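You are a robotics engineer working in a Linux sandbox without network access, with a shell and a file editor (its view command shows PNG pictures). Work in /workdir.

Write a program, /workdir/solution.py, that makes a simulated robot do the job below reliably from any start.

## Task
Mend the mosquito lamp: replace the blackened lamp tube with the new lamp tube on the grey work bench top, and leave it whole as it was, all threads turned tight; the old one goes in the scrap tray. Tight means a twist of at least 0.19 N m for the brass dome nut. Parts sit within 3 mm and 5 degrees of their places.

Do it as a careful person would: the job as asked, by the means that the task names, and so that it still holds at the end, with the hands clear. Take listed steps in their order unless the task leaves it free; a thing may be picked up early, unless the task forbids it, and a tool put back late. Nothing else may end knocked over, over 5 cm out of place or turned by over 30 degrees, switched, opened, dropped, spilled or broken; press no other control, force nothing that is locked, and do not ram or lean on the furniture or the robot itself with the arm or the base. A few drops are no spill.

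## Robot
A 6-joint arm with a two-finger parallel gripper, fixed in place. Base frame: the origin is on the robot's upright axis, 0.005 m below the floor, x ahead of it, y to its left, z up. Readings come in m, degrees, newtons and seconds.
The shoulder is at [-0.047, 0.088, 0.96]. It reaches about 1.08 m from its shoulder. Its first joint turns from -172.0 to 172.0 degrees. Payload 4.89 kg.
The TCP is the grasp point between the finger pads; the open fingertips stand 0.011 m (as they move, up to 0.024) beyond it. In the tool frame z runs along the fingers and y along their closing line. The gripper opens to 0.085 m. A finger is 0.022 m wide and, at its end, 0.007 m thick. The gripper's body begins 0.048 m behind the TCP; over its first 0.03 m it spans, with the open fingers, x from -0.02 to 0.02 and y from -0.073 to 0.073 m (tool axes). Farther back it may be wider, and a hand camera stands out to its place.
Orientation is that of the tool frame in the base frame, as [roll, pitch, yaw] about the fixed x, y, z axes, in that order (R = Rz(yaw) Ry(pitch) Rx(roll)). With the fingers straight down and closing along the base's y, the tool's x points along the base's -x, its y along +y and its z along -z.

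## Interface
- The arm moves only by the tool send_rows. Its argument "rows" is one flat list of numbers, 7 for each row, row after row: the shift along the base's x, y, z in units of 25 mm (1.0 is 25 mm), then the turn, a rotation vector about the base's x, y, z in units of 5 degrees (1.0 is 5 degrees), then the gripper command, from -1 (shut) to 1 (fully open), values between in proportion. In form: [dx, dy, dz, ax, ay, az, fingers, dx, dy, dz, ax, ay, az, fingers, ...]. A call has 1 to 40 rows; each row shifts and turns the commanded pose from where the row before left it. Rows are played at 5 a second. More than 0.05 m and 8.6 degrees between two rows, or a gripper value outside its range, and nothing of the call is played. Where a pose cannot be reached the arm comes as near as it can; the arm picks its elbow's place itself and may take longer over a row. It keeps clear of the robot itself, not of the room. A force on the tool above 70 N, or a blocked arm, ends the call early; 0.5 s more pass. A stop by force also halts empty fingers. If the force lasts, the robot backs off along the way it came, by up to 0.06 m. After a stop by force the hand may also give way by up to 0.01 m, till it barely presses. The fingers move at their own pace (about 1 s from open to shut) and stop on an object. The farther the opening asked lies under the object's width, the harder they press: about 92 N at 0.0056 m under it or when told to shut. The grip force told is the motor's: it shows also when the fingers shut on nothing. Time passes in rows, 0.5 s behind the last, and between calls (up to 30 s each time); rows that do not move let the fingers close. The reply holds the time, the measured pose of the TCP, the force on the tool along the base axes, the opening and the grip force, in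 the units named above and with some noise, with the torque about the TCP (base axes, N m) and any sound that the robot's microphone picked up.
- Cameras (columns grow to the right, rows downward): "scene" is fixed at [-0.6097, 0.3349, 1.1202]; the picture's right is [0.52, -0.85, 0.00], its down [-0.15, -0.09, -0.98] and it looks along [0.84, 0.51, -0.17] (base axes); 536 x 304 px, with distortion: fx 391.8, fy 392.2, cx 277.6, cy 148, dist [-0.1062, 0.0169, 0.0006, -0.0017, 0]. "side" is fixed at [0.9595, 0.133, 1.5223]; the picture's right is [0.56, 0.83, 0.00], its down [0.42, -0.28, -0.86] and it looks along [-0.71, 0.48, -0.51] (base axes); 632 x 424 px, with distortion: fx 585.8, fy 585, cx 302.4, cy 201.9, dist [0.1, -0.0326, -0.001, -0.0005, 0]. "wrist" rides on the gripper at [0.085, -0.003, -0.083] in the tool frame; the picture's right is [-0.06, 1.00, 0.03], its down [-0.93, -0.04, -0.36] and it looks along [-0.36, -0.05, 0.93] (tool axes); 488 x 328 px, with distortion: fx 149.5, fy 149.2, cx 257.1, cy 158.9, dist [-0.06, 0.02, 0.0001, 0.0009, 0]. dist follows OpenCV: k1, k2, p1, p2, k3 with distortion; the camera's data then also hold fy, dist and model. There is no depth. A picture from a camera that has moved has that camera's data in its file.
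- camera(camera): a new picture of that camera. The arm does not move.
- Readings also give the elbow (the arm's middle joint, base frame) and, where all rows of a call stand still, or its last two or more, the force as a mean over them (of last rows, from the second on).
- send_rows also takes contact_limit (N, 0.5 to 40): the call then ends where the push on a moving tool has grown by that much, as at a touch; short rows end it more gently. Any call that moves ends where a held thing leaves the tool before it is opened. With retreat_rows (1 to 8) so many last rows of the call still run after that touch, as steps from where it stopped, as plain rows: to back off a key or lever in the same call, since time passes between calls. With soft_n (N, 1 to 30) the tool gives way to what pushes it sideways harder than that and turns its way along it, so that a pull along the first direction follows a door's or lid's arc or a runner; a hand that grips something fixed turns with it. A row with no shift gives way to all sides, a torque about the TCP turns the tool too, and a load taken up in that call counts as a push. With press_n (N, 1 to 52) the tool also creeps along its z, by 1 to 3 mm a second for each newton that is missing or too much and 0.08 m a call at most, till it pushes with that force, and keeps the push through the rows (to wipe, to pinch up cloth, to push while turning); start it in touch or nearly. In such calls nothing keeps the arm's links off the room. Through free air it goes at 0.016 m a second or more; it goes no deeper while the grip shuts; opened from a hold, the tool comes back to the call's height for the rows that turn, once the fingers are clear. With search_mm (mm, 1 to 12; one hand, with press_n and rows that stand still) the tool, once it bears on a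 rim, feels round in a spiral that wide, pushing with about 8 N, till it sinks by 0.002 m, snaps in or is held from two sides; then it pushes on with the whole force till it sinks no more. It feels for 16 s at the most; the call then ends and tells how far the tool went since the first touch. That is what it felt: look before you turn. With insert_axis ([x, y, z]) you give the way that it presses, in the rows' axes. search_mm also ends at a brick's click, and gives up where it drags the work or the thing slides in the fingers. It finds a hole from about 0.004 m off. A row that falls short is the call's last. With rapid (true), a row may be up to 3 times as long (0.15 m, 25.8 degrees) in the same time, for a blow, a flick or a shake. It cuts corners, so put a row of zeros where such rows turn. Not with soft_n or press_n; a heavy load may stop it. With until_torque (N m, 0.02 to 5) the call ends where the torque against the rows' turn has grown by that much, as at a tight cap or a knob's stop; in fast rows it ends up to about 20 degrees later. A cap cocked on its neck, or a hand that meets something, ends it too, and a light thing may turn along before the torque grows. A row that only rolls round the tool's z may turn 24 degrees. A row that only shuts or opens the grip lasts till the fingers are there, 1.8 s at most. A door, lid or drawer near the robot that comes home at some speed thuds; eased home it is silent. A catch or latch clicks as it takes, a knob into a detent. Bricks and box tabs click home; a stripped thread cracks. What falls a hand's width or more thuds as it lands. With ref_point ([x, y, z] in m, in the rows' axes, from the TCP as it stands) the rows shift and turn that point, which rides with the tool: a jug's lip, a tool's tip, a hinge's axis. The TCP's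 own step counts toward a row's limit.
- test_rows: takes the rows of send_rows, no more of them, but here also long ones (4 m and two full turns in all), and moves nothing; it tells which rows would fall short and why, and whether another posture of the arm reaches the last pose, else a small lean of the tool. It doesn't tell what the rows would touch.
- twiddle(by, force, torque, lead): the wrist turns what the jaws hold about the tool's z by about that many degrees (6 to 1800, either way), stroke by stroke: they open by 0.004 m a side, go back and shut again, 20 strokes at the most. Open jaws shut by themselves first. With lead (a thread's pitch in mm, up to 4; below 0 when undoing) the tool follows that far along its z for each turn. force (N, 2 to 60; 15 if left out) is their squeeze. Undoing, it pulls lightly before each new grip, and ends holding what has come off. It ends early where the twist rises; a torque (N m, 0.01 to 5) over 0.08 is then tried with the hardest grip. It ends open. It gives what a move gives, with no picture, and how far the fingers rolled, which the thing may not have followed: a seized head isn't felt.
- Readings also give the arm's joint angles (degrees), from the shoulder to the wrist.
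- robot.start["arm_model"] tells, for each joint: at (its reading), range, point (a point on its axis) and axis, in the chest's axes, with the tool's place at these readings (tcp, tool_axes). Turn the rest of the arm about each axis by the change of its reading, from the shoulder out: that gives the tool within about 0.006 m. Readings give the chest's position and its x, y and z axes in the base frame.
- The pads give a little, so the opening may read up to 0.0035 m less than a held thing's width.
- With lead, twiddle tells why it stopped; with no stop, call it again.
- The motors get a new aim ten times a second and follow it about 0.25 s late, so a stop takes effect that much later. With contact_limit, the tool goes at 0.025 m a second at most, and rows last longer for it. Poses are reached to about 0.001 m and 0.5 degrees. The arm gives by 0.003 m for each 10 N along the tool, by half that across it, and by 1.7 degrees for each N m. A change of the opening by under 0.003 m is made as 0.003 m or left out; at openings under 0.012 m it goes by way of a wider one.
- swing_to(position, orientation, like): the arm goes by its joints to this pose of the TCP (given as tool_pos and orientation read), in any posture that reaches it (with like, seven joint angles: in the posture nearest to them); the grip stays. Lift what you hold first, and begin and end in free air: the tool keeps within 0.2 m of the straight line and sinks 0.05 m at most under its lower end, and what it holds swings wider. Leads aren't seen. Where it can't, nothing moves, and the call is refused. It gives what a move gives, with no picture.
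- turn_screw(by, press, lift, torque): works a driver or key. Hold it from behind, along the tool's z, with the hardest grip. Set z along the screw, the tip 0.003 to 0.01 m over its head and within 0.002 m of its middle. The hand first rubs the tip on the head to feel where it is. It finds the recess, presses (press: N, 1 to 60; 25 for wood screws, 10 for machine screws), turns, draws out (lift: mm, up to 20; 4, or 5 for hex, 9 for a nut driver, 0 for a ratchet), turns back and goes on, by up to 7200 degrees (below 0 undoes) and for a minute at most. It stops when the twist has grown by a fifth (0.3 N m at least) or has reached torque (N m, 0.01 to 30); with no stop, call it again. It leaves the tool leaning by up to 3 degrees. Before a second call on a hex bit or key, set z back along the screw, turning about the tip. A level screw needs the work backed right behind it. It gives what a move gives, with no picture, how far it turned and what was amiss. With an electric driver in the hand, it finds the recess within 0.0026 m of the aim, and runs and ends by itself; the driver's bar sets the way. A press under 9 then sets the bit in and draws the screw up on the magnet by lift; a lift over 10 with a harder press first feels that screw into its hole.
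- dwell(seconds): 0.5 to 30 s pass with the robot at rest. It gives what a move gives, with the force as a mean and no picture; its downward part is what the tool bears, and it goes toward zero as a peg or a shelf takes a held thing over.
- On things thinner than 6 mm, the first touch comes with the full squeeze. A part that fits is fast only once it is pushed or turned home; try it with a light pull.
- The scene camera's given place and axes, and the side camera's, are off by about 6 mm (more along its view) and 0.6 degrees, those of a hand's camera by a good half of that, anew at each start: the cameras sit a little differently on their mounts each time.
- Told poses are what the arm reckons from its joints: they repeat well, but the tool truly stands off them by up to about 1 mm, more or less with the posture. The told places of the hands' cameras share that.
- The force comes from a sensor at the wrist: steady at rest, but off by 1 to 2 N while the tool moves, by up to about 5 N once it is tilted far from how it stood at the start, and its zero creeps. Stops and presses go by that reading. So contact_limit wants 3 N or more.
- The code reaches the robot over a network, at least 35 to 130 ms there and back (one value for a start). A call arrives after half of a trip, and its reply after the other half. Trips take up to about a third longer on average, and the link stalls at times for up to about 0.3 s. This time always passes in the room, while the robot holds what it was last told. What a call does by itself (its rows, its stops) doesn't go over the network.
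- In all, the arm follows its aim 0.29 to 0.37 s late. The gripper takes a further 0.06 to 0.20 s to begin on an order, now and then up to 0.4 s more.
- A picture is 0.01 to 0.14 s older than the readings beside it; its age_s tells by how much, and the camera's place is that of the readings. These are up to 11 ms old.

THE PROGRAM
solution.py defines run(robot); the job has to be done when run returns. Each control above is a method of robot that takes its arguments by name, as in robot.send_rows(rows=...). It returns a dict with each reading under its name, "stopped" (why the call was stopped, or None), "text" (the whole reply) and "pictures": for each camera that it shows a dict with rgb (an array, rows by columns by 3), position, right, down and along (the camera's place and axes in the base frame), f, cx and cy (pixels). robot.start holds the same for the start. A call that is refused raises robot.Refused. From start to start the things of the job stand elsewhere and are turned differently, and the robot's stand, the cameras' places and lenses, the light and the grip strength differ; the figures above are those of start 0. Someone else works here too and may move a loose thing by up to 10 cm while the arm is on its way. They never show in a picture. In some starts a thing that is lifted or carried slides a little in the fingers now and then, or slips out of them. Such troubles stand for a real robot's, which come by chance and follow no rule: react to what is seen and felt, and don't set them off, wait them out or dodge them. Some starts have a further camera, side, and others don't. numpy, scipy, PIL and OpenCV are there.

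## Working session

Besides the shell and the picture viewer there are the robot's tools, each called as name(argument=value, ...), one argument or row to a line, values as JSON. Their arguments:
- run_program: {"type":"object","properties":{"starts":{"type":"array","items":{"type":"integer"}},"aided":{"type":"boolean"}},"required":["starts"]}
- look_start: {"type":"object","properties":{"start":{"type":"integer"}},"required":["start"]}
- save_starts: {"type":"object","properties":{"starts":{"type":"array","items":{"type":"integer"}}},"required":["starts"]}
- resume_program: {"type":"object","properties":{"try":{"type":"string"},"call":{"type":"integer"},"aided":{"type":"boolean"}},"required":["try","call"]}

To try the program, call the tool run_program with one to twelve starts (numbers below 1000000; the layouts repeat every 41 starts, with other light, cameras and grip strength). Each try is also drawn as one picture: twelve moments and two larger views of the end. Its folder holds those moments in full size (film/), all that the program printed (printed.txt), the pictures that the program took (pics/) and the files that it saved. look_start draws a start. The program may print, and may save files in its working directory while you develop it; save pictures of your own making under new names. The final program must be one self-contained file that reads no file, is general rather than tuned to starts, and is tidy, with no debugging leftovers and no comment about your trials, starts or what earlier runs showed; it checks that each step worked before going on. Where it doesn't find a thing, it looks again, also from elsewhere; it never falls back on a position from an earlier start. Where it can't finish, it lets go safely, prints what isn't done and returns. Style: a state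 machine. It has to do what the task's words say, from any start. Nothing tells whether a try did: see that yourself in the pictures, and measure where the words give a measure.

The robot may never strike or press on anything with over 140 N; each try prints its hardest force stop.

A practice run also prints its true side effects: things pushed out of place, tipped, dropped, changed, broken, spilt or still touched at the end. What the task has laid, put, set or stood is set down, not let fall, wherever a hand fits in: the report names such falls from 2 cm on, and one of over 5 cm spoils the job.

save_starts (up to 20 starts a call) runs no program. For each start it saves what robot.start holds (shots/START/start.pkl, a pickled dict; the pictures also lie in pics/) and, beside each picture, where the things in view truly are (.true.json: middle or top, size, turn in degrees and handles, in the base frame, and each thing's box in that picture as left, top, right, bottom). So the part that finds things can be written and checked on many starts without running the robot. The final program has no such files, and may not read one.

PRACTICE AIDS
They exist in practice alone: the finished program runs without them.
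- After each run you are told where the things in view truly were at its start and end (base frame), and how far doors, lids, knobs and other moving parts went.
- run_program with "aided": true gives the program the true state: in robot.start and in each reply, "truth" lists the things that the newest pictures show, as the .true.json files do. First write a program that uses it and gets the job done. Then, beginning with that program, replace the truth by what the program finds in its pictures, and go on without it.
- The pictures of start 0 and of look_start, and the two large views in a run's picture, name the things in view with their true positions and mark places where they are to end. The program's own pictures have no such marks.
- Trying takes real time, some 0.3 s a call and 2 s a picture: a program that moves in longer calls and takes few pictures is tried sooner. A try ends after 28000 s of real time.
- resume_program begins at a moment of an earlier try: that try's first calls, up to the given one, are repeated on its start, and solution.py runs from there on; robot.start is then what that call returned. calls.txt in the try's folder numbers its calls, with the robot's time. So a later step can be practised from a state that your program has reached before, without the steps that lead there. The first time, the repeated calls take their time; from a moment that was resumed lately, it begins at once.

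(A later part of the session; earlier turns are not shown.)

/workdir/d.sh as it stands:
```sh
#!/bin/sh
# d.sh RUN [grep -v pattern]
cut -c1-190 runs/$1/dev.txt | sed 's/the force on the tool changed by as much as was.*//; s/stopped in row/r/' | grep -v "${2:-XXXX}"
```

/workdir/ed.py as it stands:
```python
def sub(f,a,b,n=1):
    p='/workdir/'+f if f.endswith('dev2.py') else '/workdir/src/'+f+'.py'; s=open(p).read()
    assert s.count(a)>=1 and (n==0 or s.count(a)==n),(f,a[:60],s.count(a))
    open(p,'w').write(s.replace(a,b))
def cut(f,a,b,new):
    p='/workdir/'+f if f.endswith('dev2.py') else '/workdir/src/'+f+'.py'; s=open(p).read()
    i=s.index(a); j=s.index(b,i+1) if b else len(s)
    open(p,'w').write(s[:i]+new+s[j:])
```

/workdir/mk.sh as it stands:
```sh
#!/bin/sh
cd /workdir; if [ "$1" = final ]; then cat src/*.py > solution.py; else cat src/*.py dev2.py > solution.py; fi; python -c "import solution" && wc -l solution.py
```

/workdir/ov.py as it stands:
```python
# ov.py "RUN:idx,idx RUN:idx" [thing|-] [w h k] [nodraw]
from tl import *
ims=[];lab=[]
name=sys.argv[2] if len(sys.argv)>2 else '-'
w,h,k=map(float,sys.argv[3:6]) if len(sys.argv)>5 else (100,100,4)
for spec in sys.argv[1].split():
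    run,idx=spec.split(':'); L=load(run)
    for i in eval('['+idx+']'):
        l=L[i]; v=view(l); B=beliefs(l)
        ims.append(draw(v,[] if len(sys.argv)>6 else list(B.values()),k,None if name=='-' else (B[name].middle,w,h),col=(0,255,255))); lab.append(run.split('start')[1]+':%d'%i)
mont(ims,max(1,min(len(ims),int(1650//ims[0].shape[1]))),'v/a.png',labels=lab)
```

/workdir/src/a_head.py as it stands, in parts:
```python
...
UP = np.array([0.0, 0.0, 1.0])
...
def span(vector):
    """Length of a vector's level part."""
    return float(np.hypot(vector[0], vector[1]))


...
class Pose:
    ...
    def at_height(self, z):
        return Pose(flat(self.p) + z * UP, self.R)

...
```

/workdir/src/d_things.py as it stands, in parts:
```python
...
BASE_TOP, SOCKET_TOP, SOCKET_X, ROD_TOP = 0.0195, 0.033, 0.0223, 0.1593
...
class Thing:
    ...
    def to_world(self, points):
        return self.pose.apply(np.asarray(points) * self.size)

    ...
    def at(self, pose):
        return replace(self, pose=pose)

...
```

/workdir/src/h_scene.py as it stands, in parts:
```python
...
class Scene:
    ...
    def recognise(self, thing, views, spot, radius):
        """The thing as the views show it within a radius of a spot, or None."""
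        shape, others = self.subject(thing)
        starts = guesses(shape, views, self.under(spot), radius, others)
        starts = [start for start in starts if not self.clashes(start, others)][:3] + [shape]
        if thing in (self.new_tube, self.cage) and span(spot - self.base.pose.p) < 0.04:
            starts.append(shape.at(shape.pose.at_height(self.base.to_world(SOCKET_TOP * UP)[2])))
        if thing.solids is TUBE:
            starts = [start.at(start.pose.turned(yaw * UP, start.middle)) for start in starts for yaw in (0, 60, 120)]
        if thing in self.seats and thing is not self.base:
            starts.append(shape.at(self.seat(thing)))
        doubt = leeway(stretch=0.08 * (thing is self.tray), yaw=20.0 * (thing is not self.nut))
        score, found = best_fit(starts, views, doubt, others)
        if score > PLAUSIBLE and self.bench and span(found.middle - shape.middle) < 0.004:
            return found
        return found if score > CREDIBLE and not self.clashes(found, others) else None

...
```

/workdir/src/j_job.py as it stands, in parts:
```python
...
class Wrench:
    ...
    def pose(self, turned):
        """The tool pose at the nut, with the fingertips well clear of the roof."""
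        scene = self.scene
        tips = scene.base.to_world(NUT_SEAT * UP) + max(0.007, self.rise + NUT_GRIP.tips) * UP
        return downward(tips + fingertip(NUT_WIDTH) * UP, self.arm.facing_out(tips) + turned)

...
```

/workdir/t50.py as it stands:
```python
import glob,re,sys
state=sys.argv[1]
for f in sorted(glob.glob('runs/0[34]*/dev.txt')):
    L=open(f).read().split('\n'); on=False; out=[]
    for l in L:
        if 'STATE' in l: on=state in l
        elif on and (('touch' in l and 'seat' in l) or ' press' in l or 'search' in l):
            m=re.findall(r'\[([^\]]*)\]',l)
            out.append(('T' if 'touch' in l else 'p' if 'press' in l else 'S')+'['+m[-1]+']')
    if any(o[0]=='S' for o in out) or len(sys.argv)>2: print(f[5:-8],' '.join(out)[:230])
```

View /workdir/v/a.png

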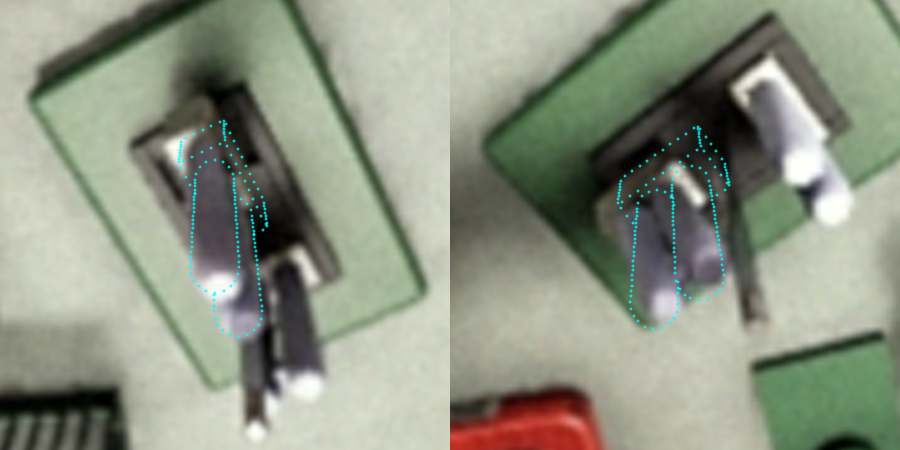

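```bash
cd /workdir; cat > /tmp/e.py <<'E'
import sys; sys.path.insert(0,'/workdir')
from ed import *
sub('h_scene','''        if thing in (self.new_tube, self.cage) and span(spot - self.base.pose.p) < 0.04:
            starts.append(shape.at(shape.pose.at_height(self.base.to_world(SOCKET_TOP * UP)[2])))
''','')
E
python3 /tmp/e.py; ./mk.sh; python3 -c "import solution"; grep -n "def tighten" -A20 src/j_job.py | head -60
```

```text
1828 solution.py
106:    def tighten(self, turned, press):
107-        """Turns the snug nut on by small steps, bearing down to keep the lamp still.
108-
109-        Returns the highest twist that the nut bore for two steps running."""
110-        arm = self.arm
111-        zero, twists, borne = arm.twist, [0.0], 0.0
112-        self.centre(turned)
113-        arm.fingers(0.0)
114-        self.bear_down(press)
115-        self.bear_down(press)
116-        while borne < TIGHT and len(twists) <= LAST_ARC / 2:
117-            arm.roll(-2, 2)
118-            twists.append(arm.twist - zero)
119-            borne = max(borne, min(twists[-2:]))
120-        self.hand.let_go()
121-        return borne
122-
123-
124-# ---------------------------------------------------------------- the job
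125-
126-class Repair:
--
338:    def tighten_nut(self):
339-        """The pads hold best on the nut's flats, so each try goes on from where the last one ended."""
340-        scene, press = self.scene, 16.0
341-        for tries in range(6):
342-            yaw = scene.base.pose.yaw
343-            self.twist = self.wrench.tighten(-tries * LAST_ARC, press)
344-            scene.locate(scene.base)
345-            if self.twist >= TIGHT_ENOUGH:
346-                return self.inspect
347-            if abs(wrap(scene.base.pose.yaw - yaw)) > 3:
348-                press = min(press + 12, 40)
349-        raise Trouble("the nut does not get tight")
350-
351-    def inspect(self):
352-        scene = self.scene
353-        view = scene.look()
354-        for part in (scene.roof, scene.nut):
355-            scene.confirm(part, view)
356-        self.hand.move(self.hand.raised(self.arm.aim, OVERVIEW))
357-        print(f"The lamp is mended; its nut took a twist of {self.twist:.2f} N m.")
358-        return None
```

run_program(
  starts=[297,173,166,298,299,300,301,302,303,304,305,306],
  aided=true,
)

```text
start 297: the program ran to its end; ended at 948 s after 439 calls; force stops 0; side effects: none; picture: runs/045_start297/film.png
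truly, at the start (base frame, m): mosquito lamp base middle [0.03, 0.697, 0.809], turned 22.0 degrees; lamp tube middle [-0.302, 0.759, 0.779], turned 106.0 degrees; lamp tube middle [0.01, 0.689, 0.797], turned 22.0 degrees; lamp cage middle [0.03, 0.697, 0.804], turned 22.0 degrees; lamp roof middle [0.03, 0.697, 0.861], turned 22.0 degrees; brass dome nut middle [0.03, 0.697, 0.882], turned -101.0 degrees; blackened lamp tube middle [0.05, 0.705, 0.797], turned 22.0 degrees; scrap tray top [0.176, 0.822, 0.737], turned -5.0 degrees; tennis ball middle [-0.216, 0.663, 0.77], turned -4.0 degrees; brown lost property dish middle [-0.216, 0.663, 0.746], turned -4.0 degrees; thumb nut middle [-0.446, 0.625, 0.744], turned 45.0 degrees
truly, at the end (base frame, m): mosquito lamp base middle [0.03, 0.697, 0.809], turned 21.0 degrees; lamp tube middle [0.05, 0.704, 0.797], turned -159.0 degrees; lamp tube middle [0.01, 0.689, 0.797], turned 21.0 degrees; lamp cage middle [0.031, 0.698, 0.804], turned 21.0 degrees; lamp roof middle [0.03, 0.696, 0.861], turned 22.0 degrees; brass dome nut middle [0.03, 0.697, 0.882], turned -82.0 degrees; blackened lamp tube middle [0.181, 0.821, 0.744], turned 175.0 degrees; scrap tray top [0.176, 0.823, 0.737], turned -5.0 degrees; scrap tray middle [0.176, 0.823, 0.747], turned -5.0 degrees; tennis ball middle [-0.216, 0.663, 0.77], turned -4.0 degrees; brown lost property dish middle [-0.216, 0.663, 0.746], turned -4.0 degrees; lamp leaflet middle [0.024, 1.057, 0.874], turned 6.0 degrees
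The lamp is mended; its nut took a twist of 0.32 N m.

start 173: the program ran to its end; ended at 929 s after 427 calls; force stops 0; side effects: none; picture: runs/045_start173/film.png
truly, at the start (base frame, m): mosquito lamp base middle [0.107, 0.641, 0.813], turned -16.0 degrees; lamp tube middle [-0.061, 0.845, 0.783], turned -162.0 degrees; lamp tube middle [0.087, 0.647, 0.802], turned -16.0 degrees; lamp cage middle [0.107, 0.641, 0.808], turned -16.0 degrees; lamp roof middle [0.107, 0.641, 0.866], turned -16.0 degrees; brass dome nut middle [0.107, 0.641, 0.887], turned -16.0 degrees; blackened lamp tube middle [0.128, 0.635, 0.802], turned -16.0 degrees; scrap tray top [0.103, 0.775, 0.741], turned -9.0 degrees; scrap tray middle [0.103, 0.775, 0.75], turned -9.0 degrees
truly, at the end (base frame, m): mosquito lamp base middle [0.107, 0.641, 0.813], turned -16.0 degrees; lamp tube middle [0.128, 0.635, 0.802], turned -16.0 degrees; lamp tube middle [0.087, 0.647, 0.802], turned -16.0 degrees; lamp cage middle [0.108, 0.641, 0.808], turned -16.0 degrees; lamp roof middle [0.107, 0.64, 0.866], turned -16.0 degrees; brass dome nut middle [0.107, 0.641, 0.887], turned -101.0 degrees; blackened lamp tube middle [0.109, 0.774, 0.747], turned 171.0 degrees; scrap tray top [0.1, 0.777, 0.741], turned -9.0 degrees; scrap tray middle [0.1, 0.777, 0.75], turned -9.0 degrees; tennis ball middle [-0.21, 0.62, 0.773], turned -16.0 degrees; lamp leaflet middle [0.111, 1.018, 0.872], turned 4.0 degrees
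The lamp is mended; its nut took a twist of 0.30 N m.

start 166: the program ran to its end; ended at 989 s after 477 calls; force stops 0; side effects: none; picture: runs/045_start166/film.png
truly, at the start (base frame, m): mosquito lamp base middle [0.129, 0.628, 0.819], turned -8.0 degrees; lamp tube middle [0.188, 0.722, 0.788], turned -169.0 degrees; lamp tube middle [0.107, 0.631, 0.807], turned -8.0 degrees; lamp cage middle [0.129, 0.628, 0.814], turned -8.0 degrees; lamp roof middle [0.129, 0.628, 0.874], turned -8.0 degrees; brass dome nut middle [0.129, 0.628, 0.896], turned -8.0 degrees; blackened lamp tube middle [0.151, 0.625, 0.807], turned -8.0 degrees; scrap tray top [0.28, 0.775, 0.744], turned -21.0 degrees
truly, at the end (base frame, m): mosquito lamp base middle [0.13, 0.629, 0.819], turned -8.0 degrees; lamp tube middle [0.152, 0.627, 0.807], turned -7.0 degrees; lamp tube middle [0.108, 0.632, 0.807], turned -8.0 degrees; lamp cage middle [0.13, 0.629, 0.814], turned -8.0 degrees; lamp roof middle [0.13, 0.629, 0.874], turned -8.0 degrees; brass dome nut middle [0.13, 0.629, 0.896], turned 2.0 degrees; blackened lamp tube middle [0.28, 0.774, 0.751], turned -21.0 degrees; scrap tray top [0.281, 0.775, 0.744], turned -21.0 degrees; scrap tray middle [0.281, 0.775, 0.753], turned -21.0 degrees
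The lamp is mended; its nut took a twist of 0.31 N m.

start 298: the program ran to its end; ended at 948 s after 456 calls; force stops 0; side effects: none; picture: runs/045_start298/film.png
truly, at the start (base frame, m): mosquito lamp base middle [0.507, 0.658, 0.818], turned -45.0 degrees; lamp tube middle [0.552, 0.532, 0.786], turned 33.0 degrees; lamp tube middle [0.491, 0.674, 0.806], turned -45.0 degrees; lamp cage middle [0.507, 0.658, 0.813], turned -45.0 degrees; lamp roof middle [0.507, 0.658, 0.874], turned -45.0 degrees; brass dome nut middle [0.507, 0.658, 0.896], turned -45.0 degrees; blackened lamp tube middle [0.523, 0.641, 0.806], turned -45.0 degrees; scrap tray top [0.677, 0.543, 0.741], turned -42.0 degrees; scrap tray middle [0.677, 0.543, 0.751], turned -42.0 degrees; tennis ball middle [0.251, 0.707, 0.774], turned -72.0 degrees; brown lost property dish middle [0.251, 0.707, 0.75], turned -72.0 degrees
truly, at the end (base frame, m): mosquito lamp base middle [0.508, 0.657, 0.818], turned -46.0 degrees; lamp tube middle [0.524, 0.642, 0.806], turned 135.0 degrees; lamp tube middle [0.492, 0.673, 0.806], turned -46.0 degrees; lamp cage middle [0.508, 0.657, 0.813], turned -46.0 degrees; lamp roof middle [0.508, 0.656, 0.874], turned -46.0 degrees; brass dome nut middle [0.508, 0.657, 0.896], turned -139.0 degrees; blackened lamp tube middle [0.682, 0.538, 0.749], turned 138.0 degrees; scrap tray top [0.677, 0.543, 0.741], turned -42.0 degrees; lamp leaflet middle [0.671, 0.826, 0.864], turned -26.0 degrees; scrap tray middle [0.677, 0.543, 0.751], turned -42.0 degrees; tennis ball middle [0.251, 0.707, 0.774], turned -72.0 degrees; brown lost property dish middle [0.251, 0.707, 0.75], turned -72.0 degrees; pink pump middle [0.284, 0.959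, 0.8], turned -40.0 degrees
The lamp is mended; its nut took a twist of 0.32 N m.

start 299: the program ran to its end; ended at 1032 s after 477 calls; force stops 0; side effects: none; picture: runs/045_start299/film.png
truly, at the start (base frame, m): mosquito lamp base middle [0.28, 0.606, 0.819], turned -11.0 degrees; lamp tube middle [0.15, 0.606, 0.788], turned -39.0 degrees; lamp tube middle [0.259, 0.61, 0.807], turned -11.0 degrees; lamp cage middle [0.28, 0.606, 0.814], turned -11.0 degrees; lamp roof middle [0.28, 0.606, 0.873], turned -11.0 degrees; brass dome nut middle [0.28, 0.606, 0.896], turned -30.0 degrees; blackened lamp tube middle [0.302, 0.602, 0.807], turned -11.0 degrees; scrap tray top [0.346, 0.763, 0.745], turned 5.0 degrees; tennis ball middle [-0.113, 0.727, 0.778], turned -35.0 degrees
truly, at the end (base frame, m): mosquito lamp base middle [0.28, 0.606, 0.819], turned -11.0 degrees; lamp tube middle [0.302, 0.601, 0.807], turned -10.0 degrees; lamp tube middle [0.259, 0.61, 0.807], turned -10.0 degrees; lamp cage middle [0.28, 0.605, 0.814], turned -10.0 degrees; lamp roof middle [0.281, 0.606, 0.873], turned -10.0 degrees; brass dome nut middle [0.28, 0.606, 0.895], turned -3.0 degrees; blackened lamp tube middle [0.34, 0.761, 0.752], turned -175.0 degrees; scrap tray top [0.346, 0.763, 0.745], turned 5.0 degrees; scrap tray middle [0.346, 0.763, 0.754], turned 5.0 degrees
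The lamp is mended; its nut took a twist of 0.35 N m.

start 300: the program ran to its end; ended at 992 s after 467 calls; force stops 0; side effects: none; picture: runs/045_start300/film.png
truly, at the start (base frame, m): mosquito lamp base middle [0.45, 0.499, 0.814], turned -50.0 degrees; lamp tube middle [0.333, 0.607, 0.781], turned -35.0 degrees; lamp tube middle [0.436, 0.516, 0.801], turned -50.0 degrees; lamp cage middle [0.45, 0.499, 0.808], turned -50.0 degrees; lamp roof middle [0.45, 0.499, 0.87], turned -50.0 degrees; brass dome nut middle [0.45, 0.499, 0.892], turned -50.0 degrees; blackened lamp tube middle [0.465, 0.481, 0.801], turned -50.0 degrees; scrap tray top [0.453, 0.687, 0.736], turned 122.0 degrees; scrap tray middle [0.453, 0.687, 0.747], turned 122.0 degrees
truly, at the end (base frame, m): mosquito lamp base middle [0.45, 0.499, 0.814], turned -50.0 degrees; lamp tube middle [0.465, 0.481, 0.801], turned 130.0 degrees; lamp tube middle [0.436, 0.516, 0.801], turned -50.0 degrees; lamp cage middle [0.45, 0.499, 0.808], turned -49.0 degrees; lamp roof middle [0.45, 0.498, 0.87], turned -50.0 degrees; brass dome nut middle [0.45, 0.499, 0.892], turned -125.0 degrees; blackened lamp tube middle [0.451, 0.691, 0.744], turned -58.0 degrees; scrap tray top [0.453, 0.687, 0.736], turned 122.0 degrees; scrap tray middle [0.453, 0.687, 0.747], turned 122.0 degrees
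fit_nut: the dome nut is not where it was
The lamp is mended; its nut took a twist of 0.31 N m.

start 301: the program ran to its end; ended at 1029 s after 482 calls; force stops 0; side effects: none; picture: runs/045_start301/film.png
truly, at the start (base frame, m): mosquito lamp base middle [0.219, 0.775, 0.82], turned -7.0 degrees; lamp tube middle [0.085, 0.817, 0.788], turned 58.0 degrees; lamp tube middle [0.196, 0.778, 0.808], turned -7.0 degrees; lamp cage middle [0.219, 0.775, 0.815], turned -7.0 degrees; lamp roof middle [0.219, 0.775, 0.877], turned -7.0 degrees; brass dome nut middle [0.219, 0.775, 0.901], turned -58.0 degrees; blackened lamp tube middle [0.241, 0.772, 0.808], turned -7.0 degrees; scrap tray top [0.224, 0.629, 0.743], turned 114.0 degrees; scrap tray middle [0.224, 0.629, 0.752], turned 114.0 degrees; tennis ball middle [-0.082, 0.656, 0.776], turned -58.0 degrees; brown lost property dish middle [-0.082, 0.656, 0.752], turned -58.0 degrees
truly, at the end (base frame, m): mosquito lamp base middle [0.218, 0.774, 0.82], turned -7.0 degrees; lamp tube middle [0.241, 0.772, 0.808], turned 173.0 degrees; lamp tube middle [0.195, 0.777, 0.808], turned -7.0 degrees; lamp cage middle [0.219, 0.775, 0.815], turned -7.0 degrees; lamp roof middle [0.218, 0.774, 0.877], turned -7.0 degrees; brass dome nut middle [0.218, 0.774, 0.899], turned -16.0 degrees; blackened lamp tube middle [0.226, 0.635, 0.75], turned -66.0 degrees; scrap tray top [0.225, 0.627, 0.743], turned 115.0 degrees; scrap tray middle [0.225, 0.627, 0.752], turned 115.0 degrees; lamp leaflet middle [0.222, 1.045, 0.882], turned -19.0 degrees; tennis ball middle [-0.082, 0.656, 0.776], turned -58.0 degrees
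scrap_old_tube: the scrap tray is not where it was
The lamp is mended; its nut took a twist of 0.42 N m.

start 302: the program ran to its end; ended at 1012 s after 495 calls; force stops 0; side effects: none; picture: runs/045_start302/film.png
truly, at the start (base frame, m): mosquito lamp base middle [0.014, 0.886, 0.823], turned 2.0 degrees; lamp tube middle [-0.004, 0.779, 0.792], turned 136.0 degrees; lamp tube middle [-0.007, 0.886, 0.811], turned 2.0 degrees; lamp cage middle [0.014, 0.886, 0.818], turned 2.0 degrees; lamp roof middle [0.014, 0.886, 0.877], turned 2.0 degrees; brass dome nut middle [0.014, 0.886, 0.898], turned -128.0 degrees; blackened lamp tube middle [0.036, 0.887, 0.811], turned 2.0 degrees; scrap tray top [0.18, 0.883, 0.749], turned 15.0 degrees
truly, at the end (base frame, m): mosquito lamp base middle [0.015, 0.886, 0.823], turned 2.0 degrees; lamp tube middle [0.036, 0.888, 0.811], turned -179.0 degrees; lamp tube middle [-0.007, 0.886, 0.811], turned 2.0 degrees; lamp cage middle [0.015, 0.886, 0.818], turned 3.0 degrees; lamp roof middle [0.015, 0.886, 0.876], turned 2.0 degrees; brass dome nut middle [0.015, 0.886, 0.898], turned 43.0 degrees; blackened lamp tube middle [0.179, 0.881, 0.756], turned 16.0 degrees; scrap tray top [0.182, 0.884, 0.749], turned 15.0 degrees; lamp leaflet middle [-0.039, 1.097, 0.883], turned 3.0 degrees; scrap tray middle [0.182, 0.884, 0.759], turned 15.0 degrees
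fit_nut: the dome nut is not where it was
The lamp is mended; its nut took a twist of 0.35 N m.

start 303: the program ran to its end; ended at 930 s after 438 calls; force stops 0; side effects: none; picture: runs/045_start303/film.png
truly, at the start (base frame, m): mosquito lamp base middle [0.111, 0.664, 0.824], turned -51.0 degrees; lamp tube middle [-0.067, 0.873, 0.792], turned 23.0 degrees; lamp tube middle [0.097, 0.682, 0.812], turned -51.0 degrees; lamp cage middle [0.111, 0.664, 0.819], turned -51.0 degrees; lamp roof middle [0.111, 0.664, 0.88], turned -51.0 degrees; brass dome nut middle [0.111, 0.664, 0.904], turned 158.0 degrees; blackened lamp tube middle [0.125, 0.647, 0.812], turned -51.0 degrees; scrap tray top [0.338, 0.704, 0.748], turned -1.0 degrees; tennis ball middle [-0.115, 0.678, 0.781], turned 12.0 degrees; scrap tray middle [0.338, 0.704, 0.758], turned -1.0 degrees; brown lost property dish middle [-0.115, 0.678, 0.757], turned 12.0 degrees
truly, at the end (base frame, m): mosquito lamp base middle [0.111, 0.664, 0.824], turned -51.0 degrees; lamp tube middle [0.125, 0.646, 0.812], turned -51.0 degrees; lamp tube middle [0.097, 0.682, 0.812], turned -51.0 degrees; lamp cage middle [0.111, 0.665, 0.819], turned -51.0 degrees; lamp roof middle [0.111, 0.665, 0.88], turned -51.0 degrees; brass dome nut middle [0.111, 0.664, 0.902], turned 89.0 degrees; blackened lamp tube middle [0.34, 0.703, 0.755], turned -1.0 degrees; scrap tray top [0.338, 0.704, 0.748], turned -1.0 degrees; tennis ball middle [-0.115, 0.678, 0.781], turned 12.0 degrees; brown lost property dish middle [-0.115, 0.678, 0.757], turned 12.0 degrees; scrap tray middle [0.338, 0.704, 0.758], turned -1.0 degrees; lamp leaflet middle [0.167, 1.041, 0.875], turned -18.0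 degrees
The lamp is mended; its nut took a twist of 0.31 N m.

start 304: the program ran to its end; ended at 972 s after 460 calls; force stops 0; side effects: none; picture: runs/045_start304/film.png
truly, at the start (base frame, m): mosquito lamp base middle [0.534, 0.579, 0.827], turned -38.0 degrees; lamp tube middle [0.511, 0.766, 0.795], turned 41.0 degrees; lamp tube middle [0.516, 0.593, 0.814], turned -38.0 degrees; lamp cage middle [0.534, 0.579, 0.821], turned -38.0 degrees; lamp roof middle [0.534, 0.579, 0.881], turned -38.0 degrees; brass dome nut middle [0.534, 0.579, 0.903], turned -38.0 degrees; blackened lamp tube middle [0.551, 0.566, 0.814], turned -38.0 degrees; scrap tray top [0.674, 0.653, 0.751], turned -128.0 degrees; tennis ball middle [0.297, 0.736, 0.784], turned 0.0 degrees; brown lost property dish middle [0.297, 0.736, 0.76], turned 0.0 degrees
truly, at the end (base frame, m): mosquito lamp base middle [0.534, 0.579, 0.827], turned -39.0 degrees; lamp tube middle [0.551, 0.565, 0.814], turned 142.0 degrees; lamp tube middle [0.516, 0.593, 0.814], turned -39.0 degrees; lamp cage middle [0.533, 0.579, 0.821], turned -39.0 degrees; lamp roof middle [0.533, 0.579, 0.881], turned -39.0 degrees; brass dome nut middle [0.534, 0.579, 0.903], turned 45.0 degrees; blackened lamp tube middle [0.67, 0.645, 0.758], turned -127.0 degrees; scrap tray top [0.674, 0.653, 0.751], turned -128.0 degrees; scrap tray middle [0.674, 0.653, 0.761], turned -128.0 degrees; tennis ball middle [0.297, 0.736, 0.784], turned 0.0 degrees; brown lost property dish middle [0.297, 0.736, 0.76], turned 0.0 degrees; lamp leaflet middle [0.686, 0.914, 0.875], turned -33.0 degrees
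The lamp is mended; its nut took a twist of 0.34 N m.

start 305: the program ran to its end; ended at 938 s after 444 calls; force stops 0; side effects: none; picture: runs/045_start305/film.png
truly, at the start (base frame, m): mosquito lamp base middle [0.249, 0.644, 0.819], turned -18.0 degrees; lamp tube middle [0.407, 0.663, 0.788], turned -108.0 degrees; lamp tube middle [0.228, 0.65, 0.807], turned -18.0 degrees; lamp cage middle [0.249, 0.644, 0.813], turned -18.0 degrees; lamp roof middle [0.249, 0.644, 0.872], turned -18.0 degrees; brass dome nut middle [0.249, 0.644, 0.893], turned -18.0 degrees; blackened lamp tube middle [0.269, 0.637, 0.807], turned -18.0 degrees; scrap tray top [0.455, 0.792, 0.745], turned -10.0 degrees
truly, at the end (base frame, m): mosquito lamp base middle [0.249, 0.644, 0.819], turned -18.0 degrees; lamp tube middle [0.27, 0.637, 0.807], turned -18.0 degrees; lamp tube middle [0.228, 0.65, 0.807], turned -18.0 degrees; lamp cage middle [0.249, 0.644, 0.813], turned -19.0 degrees; lamp roof middle [0.25, 0.644, 0.872], turned -18.0 degrees; brass dome nut middle [0.249, 0.644, 0.893], turned -92.0 degrees; blackened lamp tube middle [0.451, 0.792, 0.752], turned 170.0 degrees; scrap tray top [0.459, 0.791, 0.745], turned -10.0 degrees; scrap tray middle [0.459, 0.791, 0.755], turned -10.0 degrees; lamp leaflet middle [0.245, 1.008, 0.875], turned -5.0 degrees; tennis ball middle [-0.071, 0.742, 0.778], turned -62.0 degrees
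fit_roof: the roof is not where it was
The lamp is mended; its nut took a twist of 0.30 N m.

start 306: the program ran to its end; ended at 993 s after 504 calls; force stops 0; side effects: none; picture: runs/045_start306/film.png
truly, at the start (base frame, m): mosquito lamp base middle [0.321, 0.548, 0.824], turned -23.0 degrees; lamp tube middle [0.43, 0.529, 0.792], turned -149.0 degrees; lamp tube middle [0.301, 0.557, 0.812], turned -23.0 degrees; lamp cage middle [0.321, 0.548, 0.819], turned -23.0 degrees; lamp roof middle [0.321, 0.548, 0.88], turned -23.0 degrees; brass dome nut middle [0.321, 0.548, 0.903], turned -104.0 degrees; blackened lamp tube middle [0.342, 0.539, 0.812], turned -23.0 degrees; scrap tray top [0.538, 0.623, 0.748], turned -28.0 degrees; scrap tray middle [0.538, 0.623, 0.757], turned -28.0 degrees
truly, at the end (base frame, m): mosquito lamp base middle [0.321, 0.548, 0.824], turned -23.0 degrees; lamp tube middle [0.343, 0.539, 0.812], turned -23.0 degrees; lamp tube middle [0.301, 0.557, 0.812], turned -23.0 degrees; lamp cage middle [0.321, 0.548, 0.819], turned -23.0 degrees; lamp roof middle [0.321, 0.548, 0.88], turned -23.0 degrees; brass dome nut middle [0.321, 0.548, 0.902], turned 57.0 degrees; blackened lamp tube middle [0.535, 0.623, 0.755], turned 152.0 degrees; scrap tray top [0.54, 0.622, 0.748], turned -27.0 degrees; scrap tray middle [0.54, 0.622, 0.757], turned -27.0 degrees; lamp leaflet middle [0.491, 0.858, 0.874], turned -33.0 degrees
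fit_roof: the roof is not where it was
The lamp is mended; its nut took a twist of 0.31 N m.
```

```bash
cd /workdir; cp -r src src_bak_045; for f in runs/045*/dev.txt; do echo "$(echo $f | cut -c15-17) $(grep 'wrench tighten' $f | sed 's/.*axis [0-9.]* [0-9.]* \([-0-9. ]*\)\[.*/\1;/' | tr '\n' ' ') | $(grep nutyaw $f | sed 's/.*nutyaw //' | tr '\n' ' ')"; done; python3 t50.py fit_new_tube all | grep ^045; ./d.sh 045_start301 | sed -n '/STATE scrap_old/,/STATE fit_new/p'; for s in 300 302 305 306; do ./d.sh 045_start$s | grep -B3 -A6 FAILED | grep -v "lamp base\|STATE"; done
```

```text
166 0.16 -0.03 0.29 0.31 0.28 0.10 0.41 0.32 ;  | 26 10 
173 0.07 0.08 0.12 0.11 0.05 0.12 0.21 0.26 0.27 ;  | -81 -85 
297 0.20 0.22 0.26 0.26 0.31 0.31 ;  | -94 -103 
298 0.09 0.14 0.16 0.18 0.16 0.17 0.14 0.18 0.15 0.13 0.22 ; 0.28 0.32 0.37 ;  | -80 -88 -93 
299 0.36 0.35 ;  | 12 8 
300 0.09 0.20 0.23 0.21 0.37 0.29 ;  | -63 -75 
301 0.04 0.12 0.15 0.22 0.28 0.30 0.26 0.42 0.45 ;  | 8 -9 
302 -0.07 0.01 0.13 0.14 0.08 0.23 0.29 0.27 0.33 0.36 ;  | 59 41 
303 0.15 0.18 0.32 0.37 ;  | 142 140 
304 0.18 0.10 0.15 0.29 0.35 0.38 ;  | 94 84 
305 0.19 0.25 0.20 0.29 0.35 ;  | -63 -74 
306 0.19 0.12 0.04 0.25 0.28 0.25 0.43 0.12 0.12 0.30 0.67 ;  | 102 80 
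045_start166 T[0.3 -0.5 13.2] T[1.0 0.5 13.1] T[-1.5 0.1 13.1] T[2.1 -0.8 13.2] T[-2.3 0.7 13.0] T[-0.2 -0.1 13.1] p[0.1 -0.2 13.1] S[-1.0 0.6 -0.1] p[-0.8 0.7 -0.2]
045_start173 T[-0.3 0.4 -0.2] p[-0.3 0.3 -0.2]
045_start297 T[0.4 0.3 12.3] T[1.3 -0.3 12.7] T[-1.0 0.2 12.3] T[2.0 0.5 12.2] T[-2.2 0.5 12.2] T[-0.4 -0.2 -0.6] p[-0.4 -0.2 -0.6]
045_start298 T[-0.1 -0.5 -0.7] p[-0.2 -0.8 -0.8]
045_start299 T[0.2 -0.2 -0.4] p[0.1 -0.2 -0.4]
045_start300 T[-0.1 -0.4 -0.5] p[-0.2 -0.5 -0.6]
045_start301 T[0.1 -0.3 -1.0] p[-0.1 -0.4 -1.0]
045_start302 T[0.1 -0.4 12.4] T[1.5 -0.5 12.7] T[-0.9 0.0 -0.8] p[-0.9 0.2 -0.9]
045_start303 T[-0.7 -0.4 13.1] T[-0.8 -0.4 13.3] T[1.4 0.1 13.2] T[-1.6 -0.3 13.3] T[2.5 -0.0 13.3] T[-0.5 0.2 -0.4] p[-0.4 0.3 -0.5]
045_start304 T[-0.6 -0.7 -0.4] p[-0.5 -0.6 -0.4]
045_start305 T[0.6 0.2 -0.5] p[0.4 0.0 -0.5]
045_start306 T[0.3 0.2 13.1] T[-1.1 0.2 -0.7] p[-1.2 -0.1 -0.7]
 376.3 #171 STATE scrap_old_tube
 383.6 #175   recognise scrap tray pic 31 2 0.73/0.93@0 0.50/0.61@22 0.47/0.68@28 0.38/0.58@23 ERR[1.0 -1.2 1.1] yaw 0.4 tilt 0.0/0
 383.6 #175   cover 0.00
 383.6 #175   take blackened tube mark -47 pitch 0
 391.9 #178   confirm lamp base pic 32 0.70 0.70/0.29@0 0.40/0.21@27 d [-0.3 0.2] -0.2 ERR[0.1 -0.2 0.3] yaw 0.2 tilt 0.0/0
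 402.0 #183   close blackened tube gap-w 0.0 34.3 [-0.02 -0.52  0.07] j6 74
 413.3 #187   study blackened tube pic 33 0.71 0.72 0.73 0.72 0.70 0.55 0.47 0.45 ERR[-0.7 0.7 0.8] yaw 0.2 tilt 24.9/25 
 413.3 #187   confirm scrap tray pic 33 0.42 0.42/0.00@0 0.33/0.00@26 FAILED ERR[1.0 -1.2 1.1] yaw 0.4 tilt 0.0/0
 413.3 #187 PRINT scrap_old_tube: the scrap tray is not where it was
 413.3 #187 STATE recover
 423.2 #192   study blackened tube pic 34 0.71 0.72 0.72 0.63 0.45 0.43 0.43 0.39 ERR[-0.5 -0.1 1.0] yaw 0.1 tilt 0.1/0 
 431.1 #194       stop r 23: 
 436.3 #194     touch True bottom 0.3
 440.6 #197   confirm blackened tube pic 35 0.61 0.63/0.20@0 d [0.4 0.1] -0.0 ERR[0.0 0.7 0.2] yaw -0.0 tilt 0.0/0
 449.2 #201   recognise lamp base pic 37 2 0.78/0.42@0 0.41/0.58@27 0.39/0.43@28 0.36/0.48@27 ERR[0.2 -0.2 0.3] yaw 0.4 tilt 0.0/0
 449.2 #201 STATE scrap_old_tube
 456.7 #205   recognise scrap tray pic 39 2 0.74/0.92@0 0.50/0.66@20 0.47/0.68@26 0.39/0.57@22 ERR[0.8 -0.9 1.1] yaw 0.3 tilt 0.0/0
 456.7 #205   cover 0.00
 464.0 #209   recognise blackened tube pic 41 2 0.64/0.29@0 0.39/0.23@3 0.36/0.22@3 0.33/0.96@82 ERR[-0.0 0.2 0.2] yaw -0.4 tilt 0.0/0
 464.0 #209   take blackened tube mark -0 pitch 0
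 472.2 #212   confirm blackened tube pic 42 0.71 0.71/0.41@0 d [-0.1 -0.0] 0.3 ERR[-0.1 0.2 0.2] yaw -0.1 tilt 0.0/0
 485.0 #219   close blackened tube gap-w 0.0 35.3 [-0.06 -0.19  0.02] j6 3
 494.6 #223   study blackened tube pic 43 0.68 0.73 0.73 0.73 0.70 0.51 0.48 0.46 ERR[0.5 0.3 0.6] yaw -0.4 tilt 25.2/25 
 494.6 #223   confirm scrap tray pic 43 0.52 0.52/0.38@0 0.39/0.45@25 d [3.0 0.7] 0.6 ERR[3.7 -0.2 1.1] yaw 0.8 tilt 0.0/0
 503.9 #225       stop r 15: 
 507.4 #225     touch True bottom 7.3
 519.2 #229 STATE scrap_old_tube
 525.9 #233   recognise scrap tray pic 45 2 0.79/0.89@0 0.56/0.66@25 0.49/0.66@21 0.40/0.25@31 ERR[0.8 -1.2 1.1] yaw -0.4 tilt 0.0/0
 525.9 #233   cover 0.33
 525.9 #233 STATE fit_new_tube
 687.9 #308   recognise dome nut pic 58 2 0.67/0.66@0 0.66/0.66@0 0.10/0.02@189 ERR[-0.4 0.4 -1.8] yaw 0.0 tilt 0.0/0
 687.9 #308   take dome nut mark -12 pitch 0
 701.7 #311   confirm dome nut pic 59 0.14 0.23/0.00@0 FAILED ERR[-47.4 88.4 -1.8] yaw 0.0 tilt 0.0/0
 701.7 #311 PRINT fit_nut: the dome nut is not where it was
 723.0 #322   recognise dome nut pic 63 2 0.65/0.86@0 0.08/0.03@201 0.02/0.00@100 ERR[-0.7 1.1 -1.8] yaw 0.0 tilt 0.0/0
 730.0 #326   recognise dome nut pic 65 2 0.68/0.67@0 0.16/0.00@199 ERR[-0.8 1.3 -1.8] yaw 0.0 tilt 0.0/0
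 639.4 #306   recognise dome nut pic 58 2 0.57/0.59@0 0.50/0.70@4 0.31/0.25@96 0.21/0.49@122 ERR[-0.1 -0.4 -0.8] yaw 0.0 tilt 0.0/0
 639.4 #306   take dome nut mark -6 pitch 0
 651.7 #309   confirm dome nut pic 59 0.23 0.25/0.19@0 0.23/0.11@9 FAILED ERR[66.9 -21.4 -0.8] yaw 0.0 tilt 0.0/0
 651.7 #309 PRINT fit_nut: the dome nut is not where it was
 672.8 #320   recognise dome nut pic 63 2 0.60/0.66@0 0.33/0.33@123 0.33/0.05@166 0.15/0.50@185 ERR[3.4 0.7 -0.8] yaw 0.0 tilt 0.0/0
 679.7 #324   recognise dome nut pic 65 2 0.51/0.69@0 0.26/0.73@128 0.26/0.10@171 0.16/0.34@104 ERR[3.7 0.8 -0.8] yaw 0.0 tilt 0.0/0
 586.9 #272   recognise roof pic 51 2 0.66/0.77@0 0.40/0.54@207 0.38/0.74@17 0.33/0.57@16 ERR[-0.8 0.2 -0.8] yaw -0.2 tilt 0.0/0
 586.9 #272   take roof mark -1 pitch 0
 598.1 #275   confirm roof pic 52 0.19 0.40/0.58@0 0.35/0.44@16 FAILED ERR[54.2 38.2 -0.8] yaw -0.2 tilt 0.0/0
 598.1 #275 PRINT fit_roof: the roof is not where it was
 619.8 #286   recognise roof pic 56 2 0.55/0.69@0 0.47/0.58@246 0.27/0.50@14 0.24/0.51@18 ERR[0.1 -0.9 -0.8] yaw -0.1 tilt 0.0/0
 626.8 #290   recognise roof pic 58 2 0.60/0.78@0 0.35/0.61@247 0.35/0.67@18 0.32/0.59@15 ERR[-0.7 -0.2 -0.8] yaw -1.1 tilt 0.0/0
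 602.8 #299   recognise roof pic 51 2 0.60/0.80@0 0.39/0.59@214 0.32/0.65@24 0.32/0.61@17 ERR[-1.5 -0.2 -0.9] yaw -0.4 tilt 0.0/0
 602.8 #299   take roof mark -0 pitch 0
 614.0 #302   confirm roof pic 52 0.16 0.49/0.84@0 0.43/0.69@20 FAILED ERR[60.5 11.8 -0.9] yaw 1.6 tilt 0.0/0
 614.0 #302 PRINT fit_roof: the roof is not where it was
 635.1 #313   recognise roof pic 56 2 0.48/0.74@0 0.38/0.60@254 0.21/0.58@19 0.20/0.51@20 ERR[0.2 0.2 -0.9] yaw -0.2 tilt 0.0/0
 641.9 #317   recognise roof pic 58 2 0.53/0.81@0 0.40/0.73@255 0.31/0.67@19 0.30/0.61@18 ERR[-1.3 -0.3 -0.9] yaw 0.9 tilt 0.0/0
```

```bash
cd /workdir; python3 ov.py "045_start301:33,43" - 100 100 1.6; cp v/a.png v/b.png; python3 ov.py "045_start302:64,65,68,69,70" "dome nut" 80 80 4; ./d.sh 045_start302 | sed -n '/#324/,/run_nut/p'
```

```text
 679.7 #324   recognise dome nut pic 65 2 0.51/0.69@0 0.26/0.73@128 0.26/0.10@171 0.16/0.34@104 ERR[3.7 0.8 -0.8] yaw 0.0 tilt 0.0/0
 679.7 #324   take dome nut mark -11 pitch -15
 692.0 #327   confirm dome nut pic 66 0.63 0.63/0.98@0 d [-4.2 -0.1] 0.0 ERR[-0.5 0.7 -0.8] yaw 0.0 tilt 0.0/0
 702.5 #334   close dome nut gap-w 0.4 20.1 [0.27 0.7  1.38] j6 -7
 712.3 #339   study dome nut pic 67 0.66 0.66 0.64 0.30 0.22 0.23 0.18 0.22 ERR[-0.1 -0.1 -0.6] yaw 0.0 tilt 0.2/0 
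 720.3 #341       stop r 23: 
 725.4 #341     touch True bottom -0.1
 730.7 #344   confirm dome nut pic 68 0.56 0.56/0.62@0 0.36/0.62@7 d [0.0 0.2] 0.0 ERR[0.0 0.2 -0.8] yaw 0.0 tilt 0.0/0
 738.7 #348   recognise dome nut pic 70 2 0.52/0.72@0 0.51/0.72@0 0.31/0.00@196 0.31/0.30@94 ERR[4.0 0.2 -0.8] yaw 0.0 tilt 0.0/0
 738.7 #348   take dome nut mark -4 pitch 0
 748.8 #351   confirm dome nut pic 71 0.70 0.70/0.98@0 d [-4.1 -0.5] 0.0 ERR[-0.1 -0.3 -0.8] yaw 0.0 tilt 0.0/0
 760.1 #358   close dome nut gap-w 0.4 20.2 [-0.06  0.57  0.5 ] j6 -12
 770.1 #363   study dome nut pic 72 0.63 0.63 0.63 0.29 0.24 0.28 0.28 0.30 ERR[0.8 0.0 -0.6] yaw 0.0 tilt 1.8/2 
 770.1 #363   confirm lamp base pic 72 0.77 0.77/0.97@0 0.40/0.89@27 d [0.2 0.1] 0.1 ERR[1.0 0.6 -0.0] yaw 0.1 tilt 0.0/0
 773.6 #366   study dome nut pic 73 0.64 0.66 0.65 0.27 0.29 0.50 0.28 0.29 ERR[0.5 -0.3 -0.7] yaw 0.0 tilt 0.4/0 
 776.0 #369       stop r 12: 
 779.0 #369     touch True bottom 148.2 seat [0.1 0.0 -0.8]
 781.2 #370     press [0.21 0.51 3.51] [0.1 0.1 -0.8]
 781.2 #371   study dome nut pic 74 0.66 0.66 0.66 0.47 0.16 0.00 0.00 0.00 ERR[-0.2 0.5 -0.6] yaw 0.0 tilt 0.2/0 
 785.5 #375   confirm lamp base pic 75 0.79 0.79/0.86@0 0.39/0.84@27 d [0.1 0.3] -0.1 ERR[-0.1 0.8 -0.0] yaw 0.0 tilt 0.0/0
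 785.5 #375   confirm dome nut pic 75 0.71 0.71/0.83@0 0.36/0.79@7 d [-0.1 -0.2] 0.0 ERR[-0.3 0.4 0.2] yaw 0.0 tilt 0.0/0
 785.5 #375 STATE run_nut_down
```

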